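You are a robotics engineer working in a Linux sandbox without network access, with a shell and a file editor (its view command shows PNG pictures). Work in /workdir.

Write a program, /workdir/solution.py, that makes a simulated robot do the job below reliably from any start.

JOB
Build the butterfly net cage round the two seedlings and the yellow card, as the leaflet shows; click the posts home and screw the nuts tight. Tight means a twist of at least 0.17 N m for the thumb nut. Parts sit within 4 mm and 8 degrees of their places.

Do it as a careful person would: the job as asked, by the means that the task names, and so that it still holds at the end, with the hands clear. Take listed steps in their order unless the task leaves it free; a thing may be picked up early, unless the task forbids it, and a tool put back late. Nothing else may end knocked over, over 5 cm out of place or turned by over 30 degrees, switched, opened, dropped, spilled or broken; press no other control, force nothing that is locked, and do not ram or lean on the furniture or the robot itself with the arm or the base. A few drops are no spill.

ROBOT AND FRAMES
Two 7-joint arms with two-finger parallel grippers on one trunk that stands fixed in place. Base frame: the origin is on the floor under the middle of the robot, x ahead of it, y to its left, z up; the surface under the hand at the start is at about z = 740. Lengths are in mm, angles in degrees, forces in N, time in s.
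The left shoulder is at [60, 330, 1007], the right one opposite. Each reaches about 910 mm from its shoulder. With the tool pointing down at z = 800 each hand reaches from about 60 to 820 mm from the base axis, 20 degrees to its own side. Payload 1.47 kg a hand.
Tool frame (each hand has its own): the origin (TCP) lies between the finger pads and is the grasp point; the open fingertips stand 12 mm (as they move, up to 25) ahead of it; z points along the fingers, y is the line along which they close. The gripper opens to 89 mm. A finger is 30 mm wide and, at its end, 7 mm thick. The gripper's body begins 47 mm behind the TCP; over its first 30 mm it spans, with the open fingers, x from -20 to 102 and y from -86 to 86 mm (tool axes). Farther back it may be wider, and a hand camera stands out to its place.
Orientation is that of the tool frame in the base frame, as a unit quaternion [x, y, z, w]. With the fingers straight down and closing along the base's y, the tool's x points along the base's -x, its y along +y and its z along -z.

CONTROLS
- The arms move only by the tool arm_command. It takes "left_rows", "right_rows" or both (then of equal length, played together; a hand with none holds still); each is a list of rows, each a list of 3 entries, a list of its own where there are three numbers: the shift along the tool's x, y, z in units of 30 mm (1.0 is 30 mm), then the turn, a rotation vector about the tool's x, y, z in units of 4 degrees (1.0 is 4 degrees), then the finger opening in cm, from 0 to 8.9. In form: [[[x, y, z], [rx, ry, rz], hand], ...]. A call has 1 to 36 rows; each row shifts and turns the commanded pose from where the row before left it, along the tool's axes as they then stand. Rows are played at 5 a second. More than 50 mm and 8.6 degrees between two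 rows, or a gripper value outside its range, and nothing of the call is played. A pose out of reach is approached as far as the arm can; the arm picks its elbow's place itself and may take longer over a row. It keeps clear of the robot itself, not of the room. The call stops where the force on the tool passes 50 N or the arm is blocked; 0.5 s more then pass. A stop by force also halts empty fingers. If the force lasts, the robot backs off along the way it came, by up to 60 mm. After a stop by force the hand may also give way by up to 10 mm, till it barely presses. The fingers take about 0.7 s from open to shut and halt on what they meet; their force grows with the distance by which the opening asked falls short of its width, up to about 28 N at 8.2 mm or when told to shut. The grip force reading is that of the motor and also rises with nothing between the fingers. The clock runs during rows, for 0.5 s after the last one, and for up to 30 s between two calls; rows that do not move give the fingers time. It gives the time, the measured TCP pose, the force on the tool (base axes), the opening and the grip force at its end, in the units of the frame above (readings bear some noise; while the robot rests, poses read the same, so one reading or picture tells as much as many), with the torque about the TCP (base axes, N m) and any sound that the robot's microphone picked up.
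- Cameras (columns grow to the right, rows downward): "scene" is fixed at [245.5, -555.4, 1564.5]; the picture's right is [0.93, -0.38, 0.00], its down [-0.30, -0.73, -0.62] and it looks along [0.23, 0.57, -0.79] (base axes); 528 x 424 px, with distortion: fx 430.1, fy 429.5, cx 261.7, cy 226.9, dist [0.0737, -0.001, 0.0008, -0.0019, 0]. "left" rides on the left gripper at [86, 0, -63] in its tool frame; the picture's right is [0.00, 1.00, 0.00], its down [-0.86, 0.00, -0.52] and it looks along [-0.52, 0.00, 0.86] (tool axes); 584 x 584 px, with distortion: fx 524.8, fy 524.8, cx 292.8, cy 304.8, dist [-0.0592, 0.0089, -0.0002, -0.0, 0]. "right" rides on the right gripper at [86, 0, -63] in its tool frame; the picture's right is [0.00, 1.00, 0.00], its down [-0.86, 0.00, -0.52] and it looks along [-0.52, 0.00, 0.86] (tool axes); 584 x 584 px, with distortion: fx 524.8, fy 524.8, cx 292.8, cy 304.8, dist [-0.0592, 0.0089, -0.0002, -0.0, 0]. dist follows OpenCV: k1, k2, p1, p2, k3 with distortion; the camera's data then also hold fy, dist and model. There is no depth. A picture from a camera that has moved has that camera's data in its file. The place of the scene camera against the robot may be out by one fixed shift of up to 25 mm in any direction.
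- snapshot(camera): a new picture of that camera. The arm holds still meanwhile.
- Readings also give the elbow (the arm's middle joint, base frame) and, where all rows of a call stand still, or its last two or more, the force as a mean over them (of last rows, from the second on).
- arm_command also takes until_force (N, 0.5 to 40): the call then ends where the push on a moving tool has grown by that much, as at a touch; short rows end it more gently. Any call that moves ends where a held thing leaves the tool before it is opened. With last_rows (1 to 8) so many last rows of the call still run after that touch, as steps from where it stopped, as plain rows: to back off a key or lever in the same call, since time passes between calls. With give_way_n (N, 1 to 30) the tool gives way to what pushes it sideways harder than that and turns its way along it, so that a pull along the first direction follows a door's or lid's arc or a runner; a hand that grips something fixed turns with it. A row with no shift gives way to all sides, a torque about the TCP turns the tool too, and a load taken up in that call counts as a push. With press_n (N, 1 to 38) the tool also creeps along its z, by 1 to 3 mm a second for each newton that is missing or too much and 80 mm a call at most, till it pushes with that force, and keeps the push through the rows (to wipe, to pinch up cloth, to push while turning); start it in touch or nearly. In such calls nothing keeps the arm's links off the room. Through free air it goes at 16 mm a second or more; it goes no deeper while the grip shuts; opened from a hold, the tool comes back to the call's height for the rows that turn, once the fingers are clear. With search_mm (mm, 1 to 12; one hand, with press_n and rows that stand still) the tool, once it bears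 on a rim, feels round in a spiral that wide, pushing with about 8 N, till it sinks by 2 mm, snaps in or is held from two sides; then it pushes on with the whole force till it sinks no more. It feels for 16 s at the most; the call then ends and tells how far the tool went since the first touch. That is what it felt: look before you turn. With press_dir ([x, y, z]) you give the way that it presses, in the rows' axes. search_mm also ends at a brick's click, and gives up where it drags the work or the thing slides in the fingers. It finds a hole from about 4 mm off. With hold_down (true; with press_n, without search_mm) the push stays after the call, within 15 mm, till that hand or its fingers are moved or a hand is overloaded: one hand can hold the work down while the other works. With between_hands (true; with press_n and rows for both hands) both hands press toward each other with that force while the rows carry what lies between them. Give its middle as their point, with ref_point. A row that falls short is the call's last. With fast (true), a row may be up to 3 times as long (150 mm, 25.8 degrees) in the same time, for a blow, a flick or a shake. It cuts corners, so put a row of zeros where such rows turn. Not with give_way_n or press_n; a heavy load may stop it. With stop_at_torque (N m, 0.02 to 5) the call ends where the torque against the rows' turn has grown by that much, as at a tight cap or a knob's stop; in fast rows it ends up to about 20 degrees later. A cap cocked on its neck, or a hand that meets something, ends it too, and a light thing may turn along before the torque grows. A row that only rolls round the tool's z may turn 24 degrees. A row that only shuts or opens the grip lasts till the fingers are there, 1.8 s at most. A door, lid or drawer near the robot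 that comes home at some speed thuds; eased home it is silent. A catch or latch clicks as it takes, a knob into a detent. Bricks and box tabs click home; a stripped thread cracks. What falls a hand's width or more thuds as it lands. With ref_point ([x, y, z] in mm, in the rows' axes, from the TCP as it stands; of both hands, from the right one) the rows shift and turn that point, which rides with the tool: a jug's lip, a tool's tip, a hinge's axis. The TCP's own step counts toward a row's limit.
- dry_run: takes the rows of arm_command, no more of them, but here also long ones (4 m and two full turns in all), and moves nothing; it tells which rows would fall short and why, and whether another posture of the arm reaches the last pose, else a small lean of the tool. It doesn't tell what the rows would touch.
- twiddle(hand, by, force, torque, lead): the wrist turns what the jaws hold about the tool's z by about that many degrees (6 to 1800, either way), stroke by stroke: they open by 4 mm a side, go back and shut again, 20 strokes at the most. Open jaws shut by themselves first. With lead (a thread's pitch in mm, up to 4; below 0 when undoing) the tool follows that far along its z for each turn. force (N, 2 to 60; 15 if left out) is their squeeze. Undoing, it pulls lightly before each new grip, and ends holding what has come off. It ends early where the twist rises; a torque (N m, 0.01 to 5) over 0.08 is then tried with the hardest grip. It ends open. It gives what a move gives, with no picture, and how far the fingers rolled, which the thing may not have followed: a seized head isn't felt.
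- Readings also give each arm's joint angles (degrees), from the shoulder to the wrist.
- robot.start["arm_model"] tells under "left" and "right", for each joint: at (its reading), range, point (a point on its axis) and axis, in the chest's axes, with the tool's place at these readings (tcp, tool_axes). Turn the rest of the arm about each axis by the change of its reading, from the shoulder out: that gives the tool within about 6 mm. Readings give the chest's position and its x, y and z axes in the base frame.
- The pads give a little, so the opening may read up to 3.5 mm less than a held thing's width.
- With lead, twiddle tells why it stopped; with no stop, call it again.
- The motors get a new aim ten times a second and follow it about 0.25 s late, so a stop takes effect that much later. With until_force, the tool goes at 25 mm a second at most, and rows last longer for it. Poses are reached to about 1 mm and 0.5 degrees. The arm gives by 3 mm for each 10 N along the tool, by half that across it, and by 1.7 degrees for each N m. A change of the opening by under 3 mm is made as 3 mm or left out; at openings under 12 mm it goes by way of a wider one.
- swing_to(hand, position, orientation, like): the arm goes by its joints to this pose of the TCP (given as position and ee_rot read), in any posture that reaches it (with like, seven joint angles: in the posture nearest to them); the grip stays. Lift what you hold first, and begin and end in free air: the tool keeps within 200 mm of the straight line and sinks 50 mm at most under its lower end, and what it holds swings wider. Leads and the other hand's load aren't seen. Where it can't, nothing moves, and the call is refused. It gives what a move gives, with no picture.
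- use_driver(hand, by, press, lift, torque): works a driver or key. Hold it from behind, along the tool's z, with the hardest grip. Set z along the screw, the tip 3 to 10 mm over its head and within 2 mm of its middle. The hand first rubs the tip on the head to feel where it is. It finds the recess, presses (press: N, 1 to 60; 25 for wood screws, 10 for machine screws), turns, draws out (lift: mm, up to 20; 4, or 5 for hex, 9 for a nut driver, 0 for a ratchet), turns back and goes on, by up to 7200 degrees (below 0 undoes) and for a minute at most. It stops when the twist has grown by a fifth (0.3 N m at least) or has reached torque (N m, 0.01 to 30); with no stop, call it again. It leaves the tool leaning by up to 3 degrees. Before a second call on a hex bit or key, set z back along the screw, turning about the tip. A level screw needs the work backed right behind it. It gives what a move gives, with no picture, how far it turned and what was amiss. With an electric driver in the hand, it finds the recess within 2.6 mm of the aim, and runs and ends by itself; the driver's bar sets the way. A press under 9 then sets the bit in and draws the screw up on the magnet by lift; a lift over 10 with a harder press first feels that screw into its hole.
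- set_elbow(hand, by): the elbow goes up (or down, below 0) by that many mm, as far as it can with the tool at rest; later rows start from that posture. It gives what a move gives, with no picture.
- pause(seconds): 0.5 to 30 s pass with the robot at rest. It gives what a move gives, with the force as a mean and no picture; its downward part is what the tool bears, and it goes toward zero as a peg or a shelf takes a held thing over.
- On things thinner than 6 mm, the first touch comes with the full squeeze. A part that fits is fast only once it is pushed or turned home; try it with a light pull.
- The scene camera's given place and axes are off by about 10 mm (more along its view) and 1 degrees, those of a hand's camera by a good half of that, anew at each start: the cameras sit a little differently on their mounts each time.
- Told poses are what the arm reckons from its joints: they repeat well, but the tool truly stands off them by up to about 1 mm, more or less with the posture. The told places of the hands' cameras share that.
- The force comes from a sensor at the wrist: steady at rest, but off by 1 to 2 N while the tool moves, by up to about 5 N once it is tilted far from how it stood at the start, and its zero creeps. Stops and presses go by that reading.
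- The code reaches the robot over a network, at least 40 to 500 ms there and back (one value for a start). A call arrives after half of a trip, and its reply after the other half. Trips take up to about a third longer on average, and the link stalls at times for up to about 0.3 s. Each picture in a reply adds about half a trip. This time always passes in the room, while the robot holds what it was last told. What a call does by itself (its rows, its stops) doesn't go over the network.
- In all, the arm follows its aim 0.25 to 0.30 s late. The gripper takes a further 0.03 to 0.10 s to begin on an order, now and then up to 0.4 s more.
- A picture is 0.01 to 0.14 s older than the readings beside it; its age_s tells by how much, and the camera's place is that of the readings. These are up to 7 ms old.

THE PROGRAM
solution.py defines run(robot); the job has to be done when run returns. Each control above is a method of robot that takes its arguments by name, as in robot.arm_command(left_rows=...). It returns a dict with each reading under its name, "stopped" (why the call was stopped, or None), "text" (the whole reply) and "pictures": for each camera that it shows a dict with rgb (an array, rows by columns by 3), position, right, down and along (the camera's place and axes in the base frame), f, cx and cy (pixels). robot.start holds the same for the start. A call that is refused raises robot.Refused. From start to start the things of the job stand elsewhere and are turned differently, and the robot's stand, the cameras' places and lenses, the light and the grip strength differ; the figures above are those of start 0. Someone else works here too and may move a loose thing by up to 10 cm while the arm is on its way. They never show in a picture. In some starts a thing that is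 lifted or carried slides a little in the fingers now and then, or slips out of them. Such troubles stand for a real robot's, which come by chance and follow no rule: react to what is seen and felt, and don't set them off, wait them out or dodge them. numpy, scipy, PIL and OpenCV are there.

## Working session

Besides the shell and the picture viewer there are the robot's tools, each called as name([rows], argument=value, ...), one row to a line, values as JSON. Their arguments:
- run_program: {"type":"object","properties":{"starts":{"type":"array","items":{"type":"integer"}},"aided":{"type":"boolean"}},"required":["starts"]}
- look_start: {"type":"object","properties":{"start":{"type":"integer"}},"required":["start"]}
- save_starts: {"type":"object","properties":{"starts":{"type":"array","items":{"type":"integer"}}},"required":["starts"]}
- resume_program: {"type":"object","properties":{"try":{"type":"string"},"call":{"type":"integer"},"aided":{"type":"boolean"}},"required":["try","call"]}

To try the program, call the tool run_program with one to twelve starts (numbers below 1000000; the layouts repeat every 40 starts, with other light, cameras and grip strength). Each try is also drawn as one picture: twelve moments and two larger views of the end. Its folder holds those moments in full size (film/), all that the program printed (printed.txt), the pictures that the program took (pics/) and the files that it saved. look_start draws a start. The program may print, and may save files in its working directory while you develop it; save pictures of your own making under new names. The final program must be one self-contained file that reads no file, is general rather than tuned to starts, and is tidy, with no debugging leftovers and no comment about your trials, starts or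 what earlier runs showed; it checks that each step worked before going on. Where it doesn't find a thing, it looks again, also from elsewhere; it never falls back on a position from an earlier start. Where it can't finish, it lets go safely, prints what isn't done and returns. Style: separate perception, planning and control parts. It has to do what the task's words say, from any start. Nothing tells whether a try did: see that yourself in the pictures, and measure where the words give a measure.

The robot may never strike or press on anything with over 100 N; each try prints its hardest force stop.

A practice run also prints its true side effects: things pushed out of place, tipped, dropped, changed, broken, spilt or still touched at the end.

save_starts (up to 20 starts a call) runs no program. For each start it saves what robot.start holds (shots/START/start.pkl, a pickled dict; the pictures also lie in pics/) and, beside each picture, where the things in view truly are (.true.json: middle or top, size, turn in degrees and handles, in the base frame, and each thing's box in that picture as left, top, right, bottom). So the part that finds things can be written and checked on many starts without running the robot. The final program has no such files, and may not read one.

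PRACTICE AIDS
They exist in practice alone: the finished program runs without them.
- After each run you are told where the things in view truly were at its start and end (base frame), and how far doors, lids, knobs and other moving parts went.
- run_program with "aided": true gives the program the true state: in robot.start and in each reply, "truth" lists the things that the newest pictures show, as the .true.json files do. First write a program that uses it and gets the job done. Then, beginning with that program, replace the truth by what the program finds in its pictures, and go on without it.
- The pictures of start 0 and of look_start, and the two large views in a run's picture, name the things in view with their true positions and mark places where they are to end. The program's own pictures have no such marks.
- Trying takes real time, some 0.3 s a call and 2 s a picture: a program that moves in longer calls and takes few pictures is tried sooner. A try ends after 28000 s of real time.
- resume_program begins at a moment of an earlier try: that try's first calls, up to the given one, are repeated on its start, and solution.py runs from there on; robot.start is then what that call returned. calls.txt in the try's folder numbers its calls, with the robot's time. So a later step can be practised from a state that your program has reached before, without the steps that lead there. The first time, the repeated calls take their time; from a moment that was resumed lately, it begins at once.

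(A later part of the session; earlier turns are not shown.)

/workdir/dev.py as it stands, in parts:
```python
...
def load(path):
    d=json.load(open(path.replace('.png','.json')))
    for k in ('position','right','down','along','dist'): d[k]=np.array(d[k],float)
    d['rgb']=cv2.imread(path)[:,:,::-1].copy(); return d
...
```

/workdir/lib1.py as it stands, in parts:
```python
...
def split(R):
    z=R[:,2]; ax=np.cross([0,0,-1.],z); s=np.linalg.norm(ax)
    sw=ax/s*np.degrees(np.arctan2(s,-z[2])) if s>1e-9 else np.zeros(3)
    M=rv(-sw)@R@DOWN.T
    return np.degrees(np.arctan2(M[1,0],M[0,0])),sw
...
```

View /workdir/runs/066_start409/film.png

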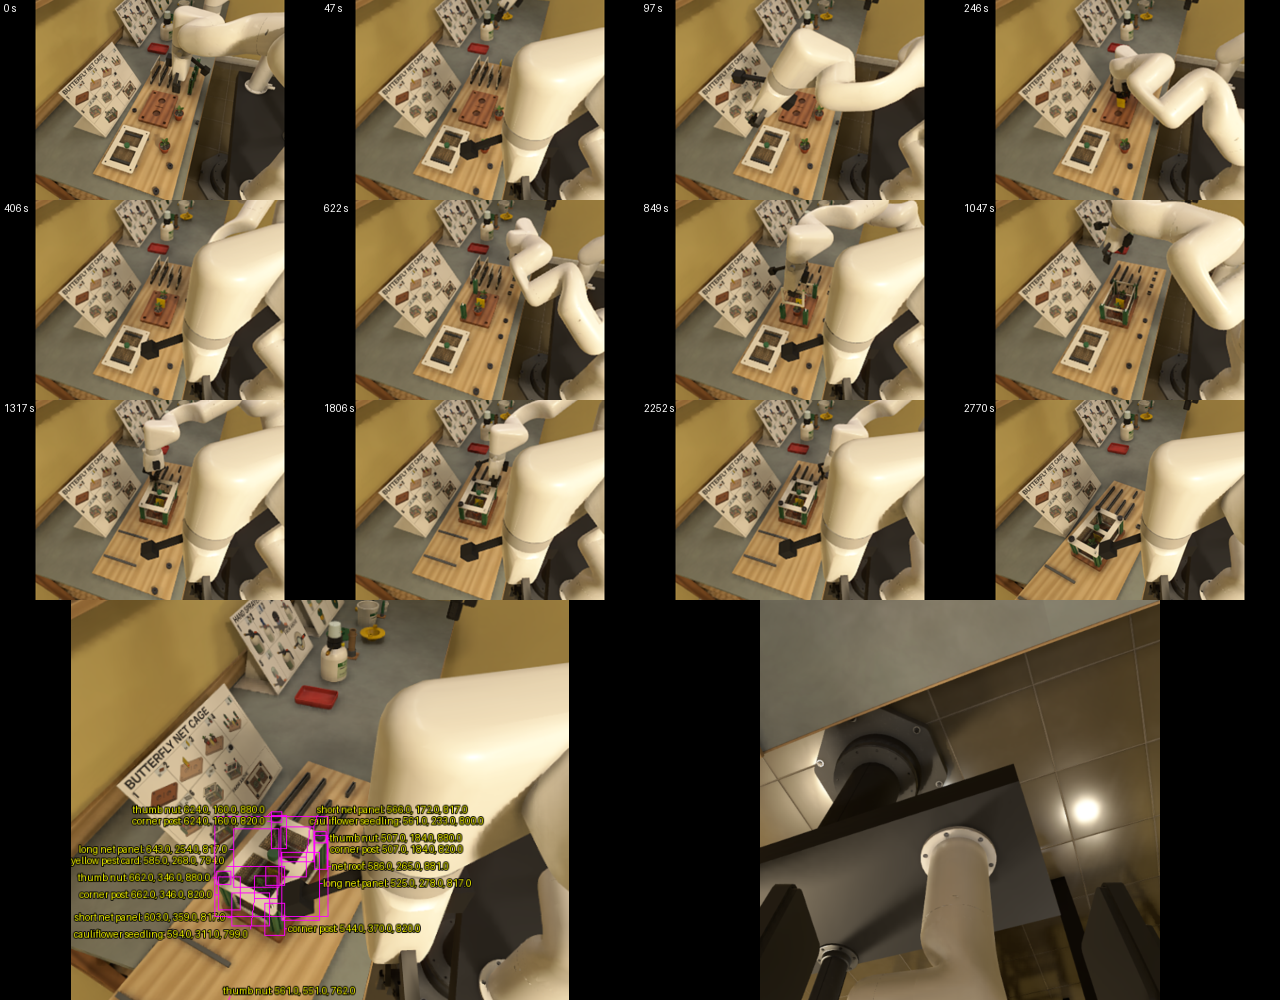

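View /workdir/runs/066_start401/film.png

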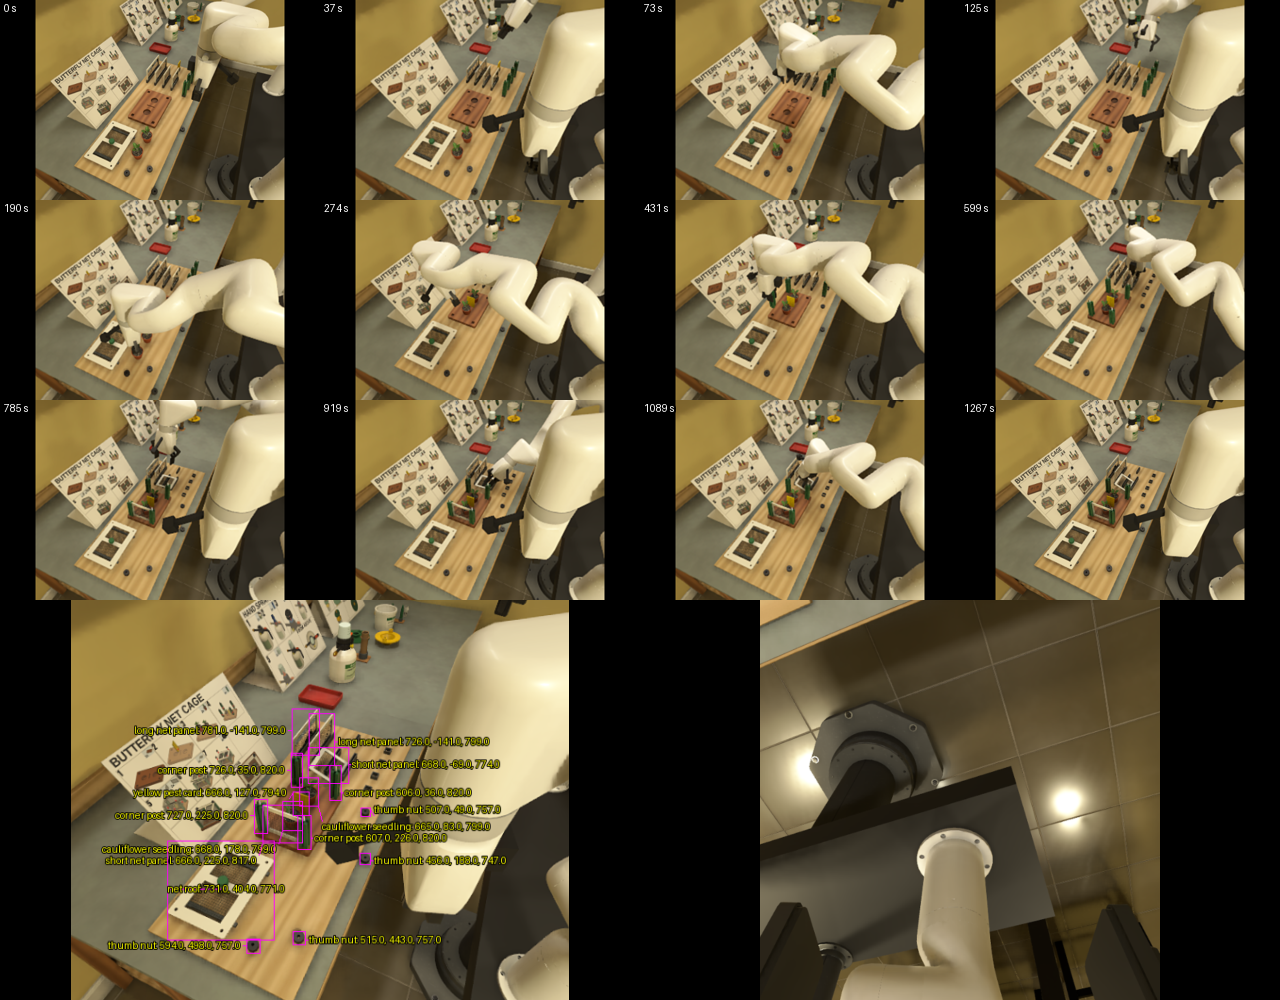

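```bash
cd /workdir; ls runs/066_start409 runs/066_start409/pics | head -30; wc -l runs/066_start409/calls.txt; sed -n 1,5p runs/066_start409/calls.txt | cut -c1-400; cat mkres.py; cat src/dev_tail.py
```

```text
runs/066_start409:
calls.txt
film
film.png
pics
printed.txt
solution.py

runs/066_start409/pics:
000_left.json
000_left.png
000_right.json
000_right.png
000_scene.json
000_scene.png
009_right.json
009_right.png
015_right.json
015_right.png
022_right.json
022_right.png
029_right.json
029_right.png
037_right.json
037_right.png
043_right.json
043_right.png
049_right.json
049_right.png
056_left.json
1488 runs/066_start409/calls.txt
1 3.6 s swing_to
2 7.5 s swing_to
3 7.8 s dry_run
4 8.2 s dry_run
5 12.4 s arm_command
# python3 mkres.py RUN CALL body.py  -> solution.py that restores the state kept at CALL and runs body(bench, builder, K)
import sys,pickle,glob,base64,os,zlib
run,call,body=sys.argv[1],int(sys.argv[2]),sys.argv[3]
K=pickle.load(open(glob.glob('runs/'+run+'/kept.pkl')[0],'rb'))
k=[k for k in K if k['call']<=call][-1]; print(k['tag'],k['call'],k['kind'])
k=dict(k,view=None,truth=None,tool=k['view']['tool'])
tail='''
import base64,zlib
K=pickle.loads(zlib.decompress(base64.b64decode(%r)))
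KINDS={k.name:k for k in NEEDED}
def restore(robot):
    start=dict(robot.start); start['pictures']={s:robot.snapshot(camera=s)['pictures'][s] for s in ('left','right')}
    class R:
        def __getattr__(self,n): return getattr(robot,n)
    r=R(); r.start=start
    bench=Bench(r); DEV['bench']=bench
    for s,a in bench.arms.items(): a.eye.__dict__.update(K['eyes'][s]); a.order=a.opening
    s=K['scene']
    bench.scene=Scene(rigid(s['base']),s['board'],[(KINDS[n].holder,p) for n,p in s['holders']],[Part(KINDS[n],p) for n,p in s['loose']],
        [(KINDS[n],min(dict(LEAFLET)[KINDS[n]],key=lambda q:distance(p,q))) for n,p in s['built']])
    return bench,Builder(bench)
def run(robot):
    try: body(*restore(robot))
    except Exception:
        note(traceback.format_exc()); print(traceback.format_exc()[-700:])
    pickle.dump(DEV['kept'], open('kept.pkl', 'wb'))
'''%base64.b64encode(zlib.compress(pickle.dumps(k)))
open('/tmp/tail_res.py','w').write(tail)
os.system('python3 build.py /tmp/tail_res.py '+body)


import pickle, time, traceback
np.set_printoptions(precision=1, suppress=True, linewidth=200)
DEV = dict(bench=None, kept=[], log=open('log.txt', 'w'), calls=0)
def _f(x):
    if isinstance(x, Fit): return '[%.2f %.2f/%d]' % (x.share, x.weakest, x.matched)
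    if isinstance(x, (float, np.floating)): return '%.2f' % x
    if isinstance(x, tuple): return ' '.join(_f(v) for v in x)
    return str(x)
def note(*a):
    DEV['log'].write('#%d t%.0f %s\n' % (DEV['calls'], DEV['bench'].link.readings['t'], ' '.join(_f(x) for x in a))); DEV['log'].flush()
def trace_call(control, arguments, reply):
    DEV['calls'] += 1
    if control == 'dry_run':
        if 'every row' not in reply['text']: note('   dry', reply['text'][:150])
        return
    if reply.get('heard') or (reply.get('stopped') and not arguments.get('until_force')): note('   reply', control, reply.get('heard'), reply.get('stopped'))
def _scene(s):
    names = {k.shape: k.name for k in NEEDED}; hold = {k.holder: k.name for k in NEEDED if k.holder}
    return dict(base=s.base, board=s.board, holders=[(hold[h], p) for h, p in s.holders], loose=[(p.kind.name, p.pose) for p in s.loose], built=[(k.name, p) for k, p in s.built])
def keep(view, tag, scene, kind, held, target):
    b = DEV['bench']; v = {k: x for k, x in view.__dict__.items() if k not in ('_kept', 'eye')}; v['rgb'] = cv2.imencode('.png', v['rgb'])[1]
    DEV['kept'].append(dict(tag=tag, view=v, eye=dict(view.eye.__dict__), scene=_scene(scene), kind=kind.name, held=held, target=target, truth=b.link.readings.get('truth'), call=DEV['calls'],
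                            eyes={s: dict(a.eye.__dict__) for s, a in b.arms.items()}))
def start_dev(bench): DEV['bench'] = bench
_run = run
def run(robot):
    try: _run(robot)
    except Exception:
        note(traceback.format_exc()); print(traceback.format_exc()[-700:])
    pickle.dump(DEV['kept'], open('kept.pkl', 'wb'))
```

```bash
cd /workdir && awk '$2>2150' runs/066_start409/calls.txt | grep -v dry_run | cut -c1-200 | awk '{printf "%s | ", $0} NR%4==0{print ""}'; ls runs/066_start409/pics | grep png | awk -F_ '$1>1150' | tr '\n' ' '; ls runs/066_start409/film; cat runs/066_start409/pics/009_right.json
```

```text
1246 2176.7 s arm_command | 1247 2177.9 s arm_command | 1248 2178.1 s snapshot | 1251 2185.4 s arm_command | 
1252 2186.7 s arm_command | 1253 2186.9 s snapshot | 1257 2211.5 s arm_command | 1258 2212.7 s arm_command | 
1259 2213.0 s snapshot | 1262 2220.3 s arm_command | 1263 2221.6 s arm_command | 1264 2221.8 s snapshot | 
1268 2259.6 s arm_command | 1269 2260.8 s arm_command | 1270 2261.0 s snapshot | 1273 2268.4 s arm_command | 
1274 2269.6 s arm_command | 1275 2269.8 s snapshot | 1277 2273.2 s arm_command | 1279 2275.8 s arm_command | 
1280 2276.9 s arm_command | 1281 2278.2 s arm_command | 1282 2279.4 s arm_command | 1283 2280.6 s arm_command | 
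1284 2281.8 s arm_command | 1285 2283.0 s arm_command | 1286 2285.4 s arm_command | 1287 2286.6 s arm_command | 
1288 2287.8 s arm_command | 1289 2289.0 s arm_command | 1290 2290.3 s arm_command | 1291 2291.6 s arm_command | 
1292 2293.2 s arm_command | 1294 2295.2 s arm_command | 1295 2296.8 s arm_command | 1298 2305.1 s arm_command | 
1299 2306.3 s arm_command | 1300 2307.9 s arm_command | 1301 2308.2 s snapshot | 1304 2312.9 s arm_command | 
1305 2314.2 s arm_command | 1306 2314.4 s snapshot | 1309 2316.9 s arm_command | 1310 2318.1 s arm_command | 
1311 2318.4 s snapshot | 1314 2323.5 s arm_command | 1315 2324.7 s arm_command | 1316 2325.0 s snapshot | 
1317 2335.3 s arm_command | 1321 2371.7 s arm_command | 1322 2373.8 s arm_command | 1323 2374.0 s snapshot | 
1326 2381.3 s arm_command | 1327 2382.5 s arm_command | 1328 2382.8 s snapshot | 1332 2420.4 s arm_command | 
1333 2421.6 s arm_command | 1334 2421.9 s snapshot | 1337 2429.3 s arm_command | 1338 2430.6 s arm_command | 
1339 2430.8 s snapshot | 1341 2434.0 s arm_command | 1343 2438.5 s arm_command | 1344 2439.7 s arm_command | 
1345 2442.2 s arm_command | 1346 2444.0 s arm_command | 1348 2445.4 s arm_command | 1349 2447.2 s arm_command | 
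1350 2448.8 s arm_command | 1353 2454.5 s arm_command | 1354 2455.7 s arm_command | 1355 2457.3 s arm_command | 
1356 2457.5 s snapshot | 1359 2462.3 s arm_command | 1360 2463.5 s arm_command | 1361 2463.8 s snapshot | 
1364 2466.0 s arm_command | 1365 2467.2 s arm_command | 1366 2467.4 s snapshot | 1369 2472.3 s arm_command | 
1370 2473.5 s arm_command | 1371 2473.8 s snapshot | 1372 2482.0 s arm_command | 1375 2518.6 s arm_command | 
1376 2519.8 s arm_command | 1377 2520.1 s snapshot | 1380 2528.2 s arm_command | 1381 2529.6 s arm_command | 
1382 2529.9 s snapshot | 1385 2538.3 s arm_command | 1386 2539.5 s arm_command | 1387 2539.8 s snapshot | 
1390 2544.6 s arm_command | 1391 2545.8 s arm_command | 1392 2546.1 s snapshot | 1395 2548.5 s arm_command | 
1396 2549.8 s arm_command | 1397 2550.0 s snapshot | 1400 2554.9 s arm_command | 1401 2560.0 s arm_command | 
1402 2562.1 s swing_to | 1403 2564.5 s swing_to | 1404 2569.0 s arm_command | 1405 2570.2 s arm_command | 
1406 2570.4 s snapshot | 1410 2608.8 s arm_command | 1411 2610.0 s arm_command | 1412 2610.3 s snapshot | 
1415 2617.8 s arm_command | 1416 2618.9 s arm_command | 1417 2619.2 s snapshot | 1419 2621.9 s arm_command | 
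1421 2625.2 s arm_command | 1422 2626.4 s arm_command | 1423 2628.8 s arm_command | 1424 2630.0 s arm_command | 
1425 2631.2 s arm_command | 1426 2632.5 s arm_command | 1427 2633.6 s arm_command | 1428 2634.8 s arm_command | 
1429 2637.1 s arm_command | 1431 2638.6 s arm_command | 1432 2642.1 s arm_command | 1433 2643.7 s arm_command | 
1434 2650.8 s arm_command | 1437 2657.7 s arm_command | 1438 2659.0 s arm_command | 1439 2659.2 s snapshot | 
1442 2664.0 s arm_command | 1443 2665.3 s arm_command | 1444 2665.8 s snapshot | 1447 2668.1 s arm_command | 
1448 2669.3 s arm_command | 1449 2669.5 s snapshot | 1452 2674.4 s arm_command | 1453 2675.6 s arm_command | 
1454 2675.9 s snapshot | 1455 2685.7 s arm_command | 1459 2722.9 s arm_command | 1460 2724.1 s arm_command | 
1461 2725.7 s arm_command | 1462 2725.9 s snapshot | 1465 2733.3 s arm_command | 1466 2734.5 s arm_command | 
1467 2734.8 s snapshot | 1470 2743.1 s arm_command | 1471 2744.2 s arm_command | 1472 2744.5 s snapshot | 
1475 2749.2 s arm_command | 1476 2750.5 s arm_command | 1477 2750.7 s snapshot | 1480 2753.1 s arm_command | 
1481 2754.3 s arm_command | 1482 2754.5 s snapshot | 1485 2759.5 s arm_command | 1486 2760.7 s arm_command | 
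1487 2761.0 s snapshot | 1488 2769.4 s arm_command | 1213_right.png 1232_right.png 1249_right.png 1254_right.png 1260_left.png 1265_left.png 1270_left.png 1275_left.png 1282_left.png 1288_left.png 1294_right.png 1299_right.png 1304_right.png 1309_right.png 1315_right.png 1320_right.png 1326_right.png 1331_right.png 1338_right.png 1343_right.png 1369_right.png 1374_right.png 1379_right.png 1384_right.png 1392_right.png 1397_right.png 1403_right.png 1408_right.png 1425_right.png 1430_right.png 1435_right.png 1440_right.png 1447_right.png 1452_right.png 1457_right.png 1462_right.png 1467_right.png 1476_right.png 1482_right.png 1487_right.png 1510_left.png 1515_left.png 1520_left.png 1525_left.png 1533_right.png 1538_right.png 1543_right.png 1548_right.png 1553_right.png 1558_right.png 00_0s.png
01_47s.png
02_97s.png
03_246s.png
04_406s.png
05_622s.png
06_849s.png
07_1047s.png
08_1317s.png
09_1806s.png
10_2252s.png
11_2770s.png
{"position": [539.8, -68.2, 1280.1], "right": [0.4737, -0.8806, -0.002], "down": [-0.8806, -0.4737, 0.0015], "along": [-0.0022, 0.001, -1.0], "f": 524.8, "cx": 292.8, "cy": 304.8, "fy": 524.8, "dist": [-0.0592, 0.0089, -0.0002, -0.0, 0], "model": "radial", "age_s": 0.046}
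```

```bash
cd /workdir && cat src/f_control.py; cat kv.py; grep -n "def save" -A14 *.py | head -30
```

```text
# ======================================================================================
# Control
# ======================================================================================

MOST_ROWS, ROW_SHIFT, ROW_TURN, ROW_ROLL = 36, 45.0, 8.0, 22.0
OPEN = 89.0
POSTURE = [0, 0, 0, 100, 0, 100, 0]         # joint angles with the elbow up, and shoulder and wrist unwound
WINDS_UP = "joint 1 at its end"


class Mishap(Exception):
    """A step did not go as planned."""


class Link:
    """The robot and its newest readings."""

    def __init__(self, robot):
        self.robot, self.readings = robot, dict(robot.start)
        self.snaps = 0                      # how often a part was heard to click home

    def call(self, control, **arguments):
        try:
            reply = getattr(self.robot, control)(**arguments)
        except self.robot.Refused as refusal:
            raise Mishap(f"the robot refused {control}: {refusal}") from refusal
        self.readings.update(reply)
        self.snaps += "snap" in str(reply.get("heard"))
        trace_call(control, arguments, reply)  # dev
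        return reply


def line(start, goal, step=ROW_SHIFT):
    """Poses on the straight line to a goal, a row apart."""
    rotation = turn_of(inverse(start) @ goal)
    count = int(max(distance(start, goal) / step, np.linalg.norm(rotation) / ROW_TURN)) + 1
    return [shift(*((place_of(goal) - place_of(start)) * k / count)) @ start @ turn(*(rotation * k / count))
            for k in range(1, count + 1)]


class Arm:
    def __init__(self, link, side):
        self.link, self.side = link, side
        self.order = OPEN                   # the opening that is asked of the fingers
        self.load = np.zeros((0, 3))        # points on what it holds, in the tool's frame
        self.slack = 0.0                    # how far that could slide down in the fingers
        self.eye = Eye(link.readings["pictures"][side], self.pose)

    def reading(self, name):
        return np.array(self.link.readings[f"{self.side}_{name}"], float)

    @property
    def pose(self):
        pose = shift(*self.reading("position"))
        pose[:3, :3] = Rotation.from_quat(self.reading("ee_rot")).as_matrix()
        return pose

    @property
    def opening(self):
        return float(self.reading("grip_width"))

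    def look(self):
        picture = self.link.call("snapshot", camera=self.side)["pictures"][self.side]
        return View(picture, self.eye, place_of(self.pose), self.opening)

    def rows(self, steps):
        return [[(place_of(step) / 30).tolist(), (turn_of(step) / 4).tolist(), self.order / 10] for step in steps]

    def steps_to(self, poses):
        return [inverse(before) @ after for before, after in zip([self.pose, *poses], poses)]

    def play(self, steps, rest=0, **options):
        """Play steps in the tool's frame and some rows of rest; returns why they were stopped, or None."""
        rows = self.rows([*steps, *[shift()] * rest])
        for first in range(0, len(rows), MOST_ROWS):
            reply = self.link.call("arm_command", **{f"{self.side}_rows": rows[first:first + MOST_ROWS]}, **options)
            if reply["stopped"]:
                return reply["stopped"]
        return None

    def follow(self, poses, rest=1):
        """Go through free air along poses."""
        dense = [pose for before, after in zip([self.pose, *poses], poses) for pose in line(before, after)]
        stopped = self.play(self.steps_to(dense), rest)
        if not stopped and 10 < distance(self.pose, poses[-1]) < 30:
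            stopped = self.play(self.steps_to(line(self.pose, poses[-1])), 1)
        if stopped or distance(self.pose, poses[-1]) > 10:
            note("short", self.side, self.reading("joint angles"), self.reading("elbow"), place_of(poses[-1]), distance(self.pose, poses[-1]))  # dev
            raise Mishap(f"the {self.side} arm did not get there: {stopped or 'out of reach'}")

    def dry_run(self, *ways):
        """What the robot says of some lists of poses, followed one after the other."""
        count = MOST_ROWS // len(ways) - 2
        picked = [pose for way in ways for pose in [*way[:-2][::len(way) // count + 1], *way[-2:]]]
        return self.link.call("dry_run", **{f"{self.side}_rows": self.rows(self.steps_to(picked))})["text"]

    def reaches(self, *ways):
        """Whether the arm can follow some ways, if need be after its shoulder was unwound."""
        verdict = self.dry_run(*ways)
        return "every row is in reach" in verdict or WINDS_UP in verdict

    def settle(self, goal, within=0.45):
        """Work off what the arm misses of a pose close by."""
        for _ in range(5):
            if distance(self.pose, goal) < within and np.linalg.norm(turn_of(inverse(self.pose) @ goal)) < 0.3:
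                return
            self.follow([goal])

    def feel_to(self, goal, force, step=4.0):
        """Go straight to a pose, slowly; returns whether something stopped the tool on its way."""
        return bool(self.play(self.steps_to(line(self.pose, goal, step)), rest=1, until_force=force))

    def is_wound_up(self):
        """Whether the shoulder has gone the long way round. With a load, only near its end does that count."""
        swivel, lean = self.reading("joint angles")[:2]
        return lean < 0 and abs(swivel) > (150 if len(self.load) else 75)

    def swing_to(self, goal):
        """Go to a pose by the joints, into the unwound posture."""
        self.link.call("swing_to", hand=self.side, position=place_of(goal).tolist(),
                       orientation=Rotation.from_matrix(goal[:3, :3]).as_quat().tolist(), like=POSTURE)

    def twist(self, point):
        """The torque on the tool about the vertical through a point, in N m."""
        lever = (place_of(self.pose) - point) / 1000
        return float((self.reading("moment") + np.cross(lever, self.reading("force")))[2])

    def set_fingers(self, opening):
        self.order = opening
        self.play([], rest=2)

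    def press(self, force, rows=10, **options):
        """Push straight down with a force, and give way to what pushes from the side."""
        self.play([], rows, press_n=force, press_dir=(-self.pose[2, :3]).tolist(), **options)

    def wipe(self, offset, force):
        """Go sideways while pushing down with a force."""
        self.play(self.steps_to(line(self.pose, shift(*offset) @ self.pose, 5.0)), press_n=force,
                  press_dir=(-self.pose[2, :3]).tolist())

    def unload(self):
        self.press(1, give_way_n=1)


class Screwing:
    """Strokes of a hand that turn a thumb nut about its upright stud.

    The pads creep under load, so the twist is read right after each step. Three readings count.
    """

    PITCH, STEP = 1.0, 4.0
    BEARING, LEAST = 0.06, 0.195            # twists in N m: the nut bears; the least that will do
    SNUG, TIGHT = 0.23, 0.28                # the aims of the first tightening and of later ones

    def __init__(self, arm, axis, start, angle, again):
        self.arm, self.axis, self.start, self.angle = arm, axis, start, angle
        self.aim, self.bears, self.twists = self.TIGHT if again else self.SNUG, again, []
        self.zero = None                    # what the sensor reads without a load, by the angle turned

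    def steps(self, by, most):
        """Equal steps that turn the tool clockwise about the stud and follow its thread."""
        count = max(1, int(np.ceil(abs(by) / most)))
        moved = shift(z=-self.PITCH * by / count / 360) @ turned_about(self.axis, (0, 0, -by / count), self.start)
        return [inverse(self.start) @ moved] * count

    def turned(self):
        return wrapped(-turn_of(self.arm.pose @ inverse(self.start))[2] - 90) + 90

    def turn_back(self, *then):
        self.arm.play([*self.steps(-self.turned(), ROW_ROLL), *then], rest=1, fast=True)

    def gauge(self):
        """Make a stroke with open fingers, since the sensor's zero changes with the arm's posture."""
        self.arm.settle(self.start, 1.3)
        readings = []
        for _ in range(12):
            self.arm.play(self.steps(self.angle / 12, self.STEP / 2))
            readings.append((self.turned(), self.arm.twist(self.axis)))
        self.zero = np.poly1d(np.polyfit(*zip(*readings), 2))
        note("gauged", np.round(100 * np.array(readings)[:, 1]))  # dev
        self.turn_back()

    def twist(self):
        return sorted([0, 0, 0, *self.twists])[-3]

    def turned_under_load(self):
        return self.STEP * sum(twist > 2 * self.BEARING for twist in self.twists)

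    def has_ended(self):
        """Whether the nut is tight, or has borne for so long that the fingers or the cage must be slipping."""
        return self.twist() >= self.aim or self.turned_under_load() > 66

    def advance(self):
        """Turn on briskly until the nut bears, and from then on by small steps."""
        if self.bears:
            self.arm.play(self.steps(self.STEP, self.STEP / 2))
            self.twists.append(self.arm.twist(self.axis) - self.zero(self.turned()))
            if len(self.twists) > 4 and np.mean(self.twists[-7:]) < self.BEARING / 2:
                self.bears, self.twists = False, []
        else:
            brisk = self.steps(self.angle - self.turned(), ROW_TURN)
            self.bears = bool(self.arm.play(brisk, stop_at_torque=self.BEARING))

    def stroke(self):
        """Grip, turn, let go and turn back."""
        arm, push = self.arm, inverse(self.start) @ shift(z=-0.7) @ self.start
        arm.settle(self.start, 1.3)
        at_rest = arm.twist(self.axis) - self.zero(0)  # dev
        arm.order = 0
        arm.play([shift(), push])
        if not 19 < arm.opening < 28:
            raise Mishap("there is no nut between the fingers")
        for _ in range(50):
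            self.advance()
            if self.has_ended() or self.turned() > self.angle - self.STEP:
                break
        note("stroke", self.turned(), round(100 * at_rest), arm.reading("force"), arm.opening, np.round(np.array(self.twists) * 100))  # dev
        arm.set_fingers(HANDLING[NUT].wide)
        note("   open", round(100 * (arm.twist(self.axis) - self.zero(self.turned())))) if self.has_ended() else 0  # dev
        if not self.has_ended():
            self.turn_back(inverse(push))

    def run(self):
        """Returns whether the nut is tight."""
        self.gauge()
        for _ in range(int(6.5 * 360 / self.angle) + 1):
            if not self.has_ended():
                self.stroke()
        return self.twist() >= self.LEAST
from pl import *
import pl
KINDS={k.name:k for k in NEEDED}
def scene_of(s):
    return Scene(rigid(s['base']),s['board'],[(KINDS[n].holder,p) for n,p in s['holders']],[Part(KINDS[n],p) for n,p in s['loose']],[(KINDS[n],p) for n,p in s['built']])
def load(run):
    K=pickle.load(open(sorted(glob.glob('runs/'+run+'/kept.pkl') or glob.glob('runs/'+run+'*/kept.pkl'))[0],'rb'))
    for k in K:
        v=View.__new__(View); v.__dict__.update(k['view']); v.rgb=cv2.imdecode(v.rgb,1); v._kept={}; v.eye=Eye.__new__(Eye); v.eye.__dict__.update(k['eye'])
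        k['view']=v; k['scene']=scene_of(k['scene']); k['kind']=KINDS[k['kind']]
    return K
def shown(view,g=1.3,scale=1):
    im=cv2.resize(gam(view.rgb,g),None,fx=scale,fy=scale,interpolation=cv2.INTER_CUBIC); return mark(im,view,scale)
def mark(im,view,scale=1,good=(0,0,255)):
    k=0
    for T,seen in zip(LAST['traces'],LAST['seen']):
        m=LAST['misses'][k:k+len(T.points)]; k+=len(m)
        if T.view is view:
            for p,e in zip(T.project(seen),m): cv2.circle(im,tuple(np.int32(((p+.5)*scale-.5)*16)),24,good if abs(e)<1.2 else (255,0,255) if e<90 else (255,0,0),-1,cv2.LINE_AA,4)
    return im
dd.py:5:def save(ims,cols,scale=1,name='v/m.png'): cv2.imwrite(name,montage([np.ascontiguousarray(i[:,:,::-1]) if i.ndim==3 else cv2.cvtColor(i,8) for i in ims],cols,scale))
dd.py-6-def gam(im,g=1.8): return (255*(im/255.)**(1/g)).astype(np.uint8)
```

```bash
cd /workdir && cat > mpics.py <<'E'
import sys,glob,json,cv2,numpy as np,os
run,lo,hi=sys.argv[1],int(sys.argv[2]),int(sys.argv[3]); cols=int(sys.argv[4]) if len(sys.argv)>4 else 5; size=int(sys.argv[5]) if len(sys.argv)>5 else 330
fs=sorted((int(os.path.basename(f).split('_')[0]),f) for f in glob.glob(f'runs/{run}/pics/*.png'))
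ims=[]
for n,f in fs:
    if lo<=n<=hi:
        im=cv2.resize(cv2.imread(f),(size,size),interpolation=cv2.INTER_AREA); im=(255*(im/255.)**(1/1.3)).astype(np.uint8)
        j=json.load(open(f[:-4]+'.json')); print(n,f[-9:],j['position'],j['along'])
        cv2.putText(im,os.path.basename(f)[:-4],(4,16),0,.55,(0,255,255),2); ims.append(im)
while len(ims)%cols: ims.append(ims[0]*0)
cv2.imwrite('v/m.png',np.vstack([np.hstack(ims[i:i+cols]) for i in range(0,len(ims),cols)]))
E
python3 mpics.py 066_start409 1369 1560 5 320
```

```text
1369 right.png [603.1, -254.9, 1106.6] [-0.4296, 0.2847, -0.8569]
1374 right.png [431.5, -142.4, 1162.6] [-0.003, 0.0046, -1.0]
1379 right.png [346.2, -183.9, 1151.2] [0.2115, 0.1047, -0.9718]
1384 right.png [440.4, 59.5, 1106.0] [-0.0302, -0.5171, -0.8554]
1392 right.png [488.6, -411.3, 944.9] [-0.2412, 0.3672, -0.8983]
1397 right.png [487.6, -263.3, 944.8] [-0.2678, -0.351, -0.8973]
1403 right.png [483.9, -412.1, 944.1] [-0.2454, 0.3672, -0.8972]
1408 right.png [481.7, -263.1, 944.6] [-0.261, -0.3559, -0.8974]
1425 right.png [577.2, -391.6, 1106.1] [-0.3543, 0.3822, -0.8534]
1430 right.png [436.9, -240.8, 1163.8] [-0.0037, -0.0026, -1.0]
1435 right.png [343.3, -262.5, 1152.2] [0.2311, 0.0556, -0.9713]
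1440 right.png [492.8, -47.5, 1106.1] [-0.1535, -0.4911, -0.8575]
1447 right.png [507.4, -275.2, 945.4] [-0.3387, 0.2779, -0.899]
1452 right.png [460.7, -135.1, 945.4] [-0.1411, -0.4144, -0.8991]
1457 right.png [584.5, -361.9, 1105.5] [-0.3765, 0.3646, -0.8516]
1462 right.png [435.9, -218.7, 1162.7] [-0.005, -0.0025, -1.0]
1467 right.png [343.5, -245.5, 1152.1] [0.2298, 0.0703, -0.9707]
1476 right.png [481.8, -22.2, 1105.8] [-0.1285, -0.5053, -0.8534]
1482 right.png [507.2, -277.4, 944.4] [-0.3448, 0.2811, -0.8956]
1487 right.png [462.1, -136.5, 945.1] [-0.1471, -0.4172, -0.8968]
1510 _left.png [376.0, -164.6, 1106.9] [0.0901, 0.5091, -0.8559]
1515 _left.png [410.6, 41.4, 1164.3] [0.0006, 0.0041, -1.0]
1520 _left.png [339.1, 103.0, 1152.8] [0.1796, -0.1541, -0.9716]
1525 _left.png [595.9, 113.3, 1106.2] [-0.4868, -0.1782, -0.8552]
1533 right.png [487.4, -100.0, 944.3] [-0.422, 0.1359, -0.8964]
1538 right.png [393.8, 15.2, 945.0] [0.0168, -0.4365, -0.8996]
1543 right.png [589.4, -152.8, 1105.9] [-0.4756, 0.2041, -0.8556]
1548 right.png [399.9, -72.3, 1163.2] [-0.0017, 0.0013, -1.0]
1553 right.png [322.7, -129.5, 1151.7] [0.1923, 0.1399, -0.9713]
1558 right.png [373.6, 128.0, 1106.5] [0.0593, -0.5126, -0.8565]
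```

View /workdir/v/m.png

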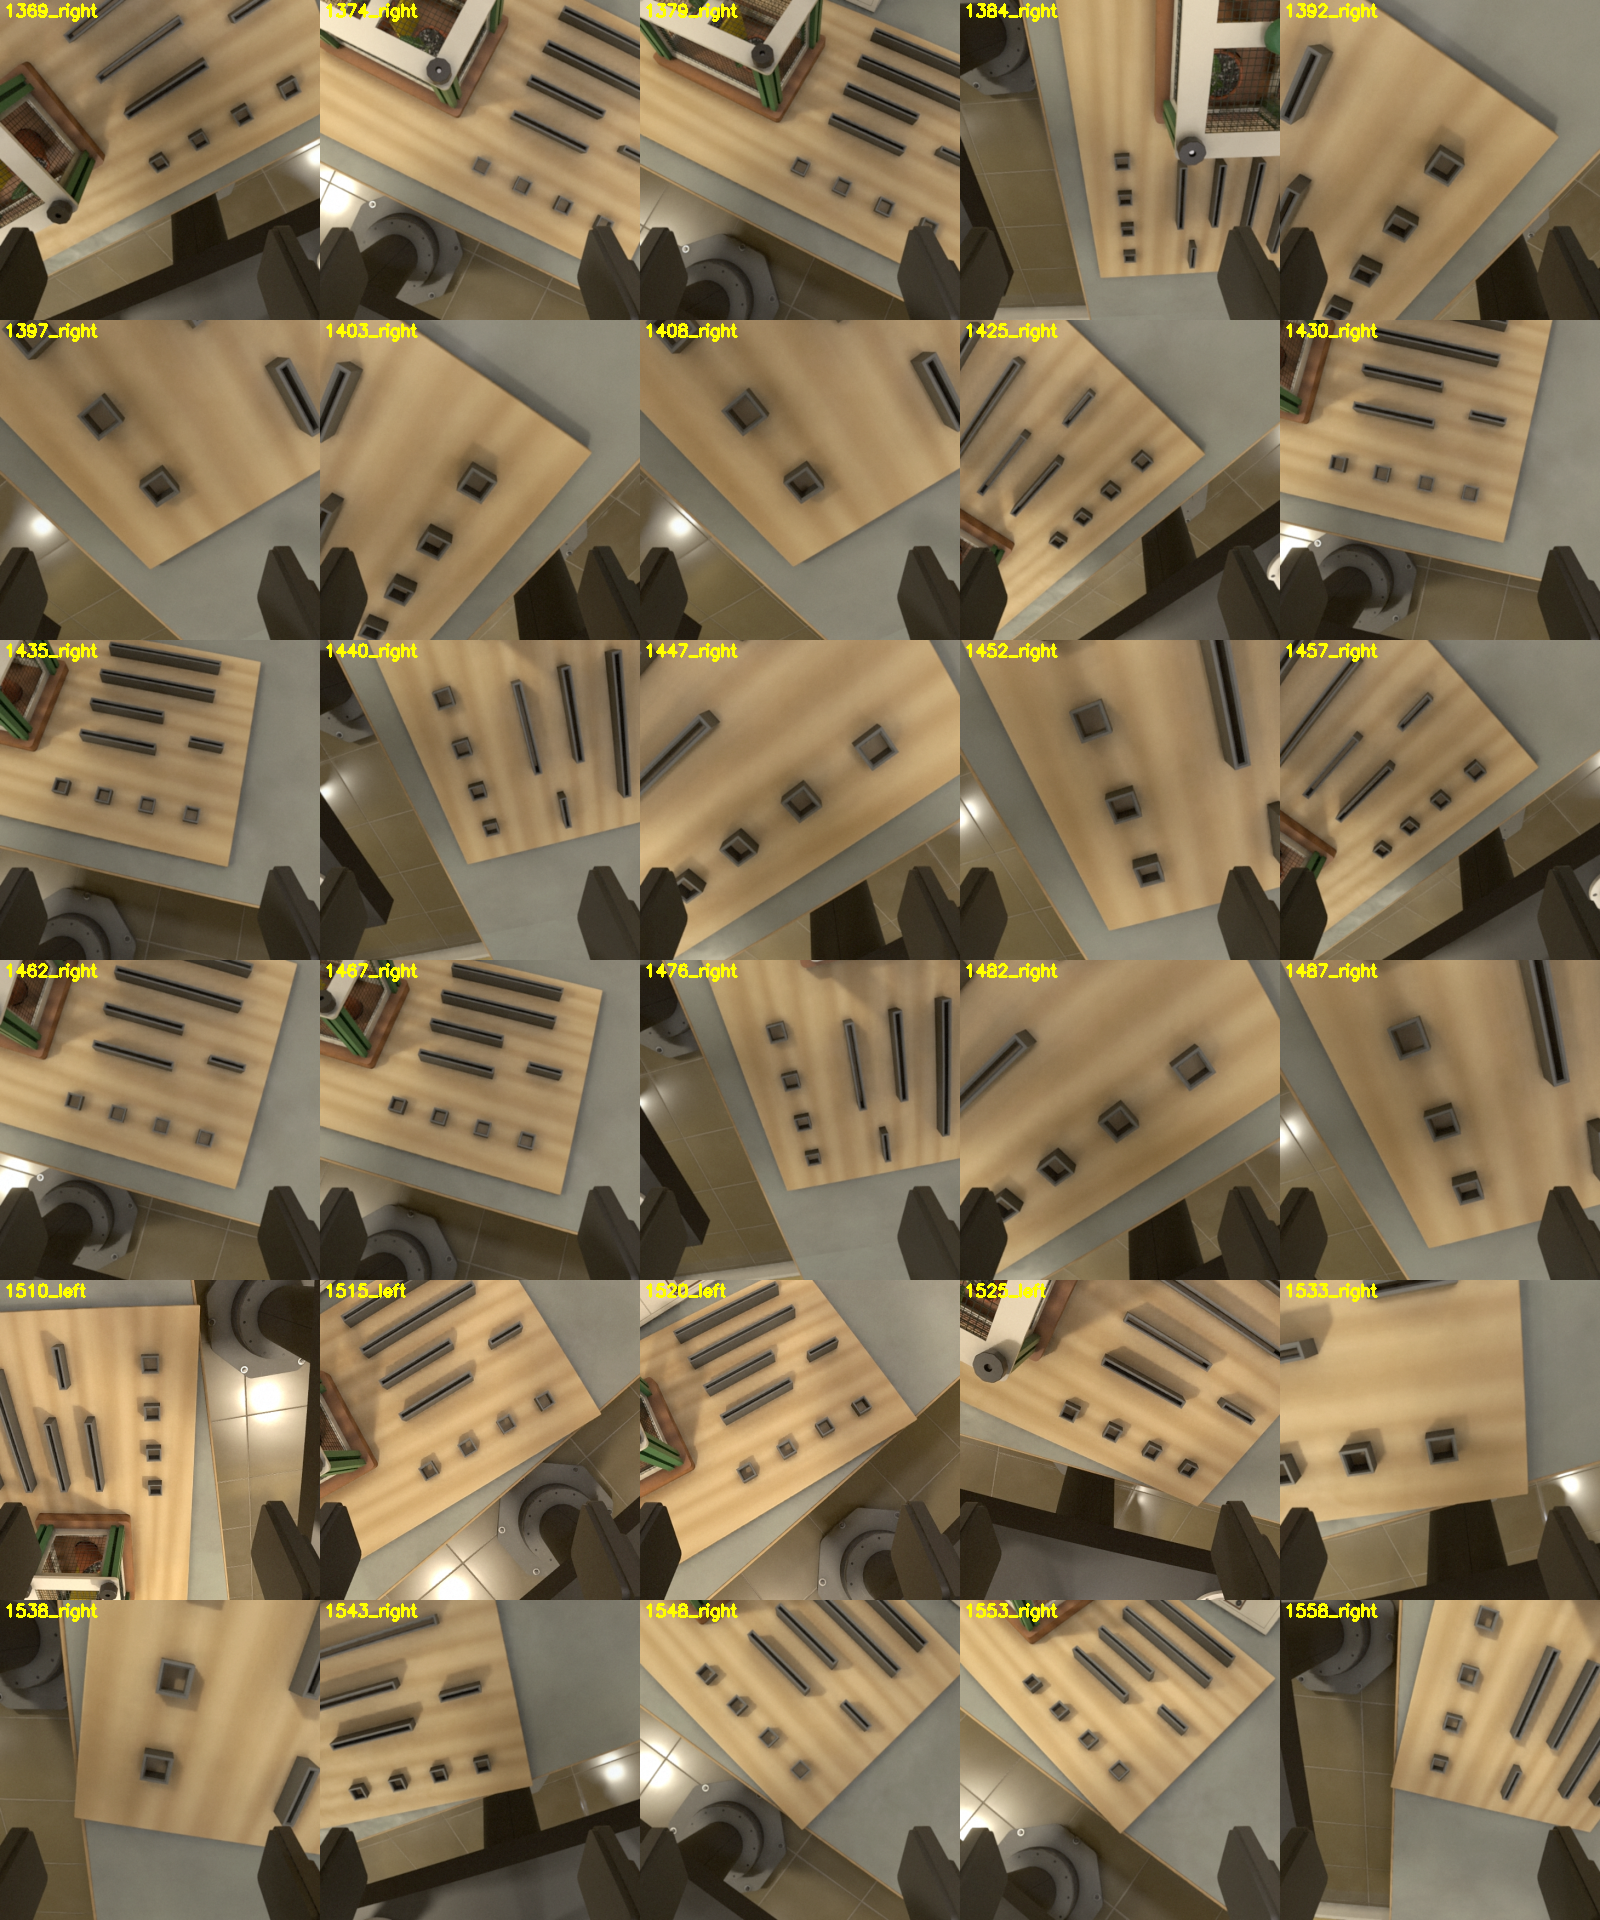

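```bash
cd /workdir && python3 mpics.py 066_start409 1120 1345 5 320; grep snapshot runs/066_start409/calls.txt | awk '$1>1000 && $1<1310{printf "%s@%s ", $1,$2}'
```

```text
1213 right.png [428.6, 158.5, 907.2] [-0.1579, -0.4879, -0.8585]
1232 right.png [502.1, 201.7, 990.7] [0.0021, -0.5154, -0.857]
1249 right.png [467.1, 249.6, 1083.0] [0.1464, -0.5001, -0.8535]
1254 right.png [502.1, 132.0, 1116.4] [0.0022, -0.0031, -1.0]
1260 _left.png [531.1, -74.8, 1229.9] [-0.0538, 0.5144, -0.8559]
1265 _left.png [507.7, 133.0, 1287.3] [0.0031, 0.0042, -1.0]
1270 _left.png [334.8, 212.5, 1238.7] [0.4374, -0.1981, -0.8772]
1275 _left.png [666.5, 252.6, 1230.6] [-0.4218, -0.2979, -0.8563]
1282 _left.png [579.3, -122.4, 1068.7] [-0.0018, 0.4438, -0.8961]
1288 _left.png [657.0, 7.0, 1069.0] [-0.4133, -0.1508, -0.8981]
1294 right.png [575.3, -27.9, 1285.9] [-0.0035, 0.0032, -1.0]
1299 right.png [571.6, -27.2, 1286.4] [-0.0012, -0.0023, -1.0]
1304 right.png [407.4, -124.3, 1237.8] [0.415, 0.2453, -0.8761]
1309 right.png [570.4, -29.5, 1286.6] [0.0023, 0.0021, -1.0]
1315 right.png [513.4, -178.4, 944.5] [-0.3881, 0.2103, -0.8973]
1320 right.png [441.6, -49.2, 945.3] [-0.0668, -0.4341, -0.8984]
1326 right.png [514.3, -173.5, 945.1] [-0.3845, 0.2008, -0.9011]
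1331 right.png [440.4, -45.2, 943.7] [-0.0526, -0.4404, -0.8962]
1338 right.png [513.9, -174.3, 944.4] [-0.3903, 0.2012, -0.8985]
1343 right.png [440.6, -45.0, 944.0] [-0.0578, -0.4326, -0.8997]
1019@1716.7 1024@1723.5 1028@1730.0 1046@1757.3 1054@1778.1 1148@1980.1 1166@2006.7 1183@2031.7 1188@2038.1 1194@2051.9 1199@2058.3 1204@2062.9 1209@2069.4 1216@2103.4 1221@2112.3 1227@2126.6 1232@2132.9 1237@2137.7 1242@2144.7 1248@2178.1 1253@2186.9 1259@2213.0 1264@2221.8 1270@2261.0 1275@2269.8 1301@2308.2 1306@2314.4 
```

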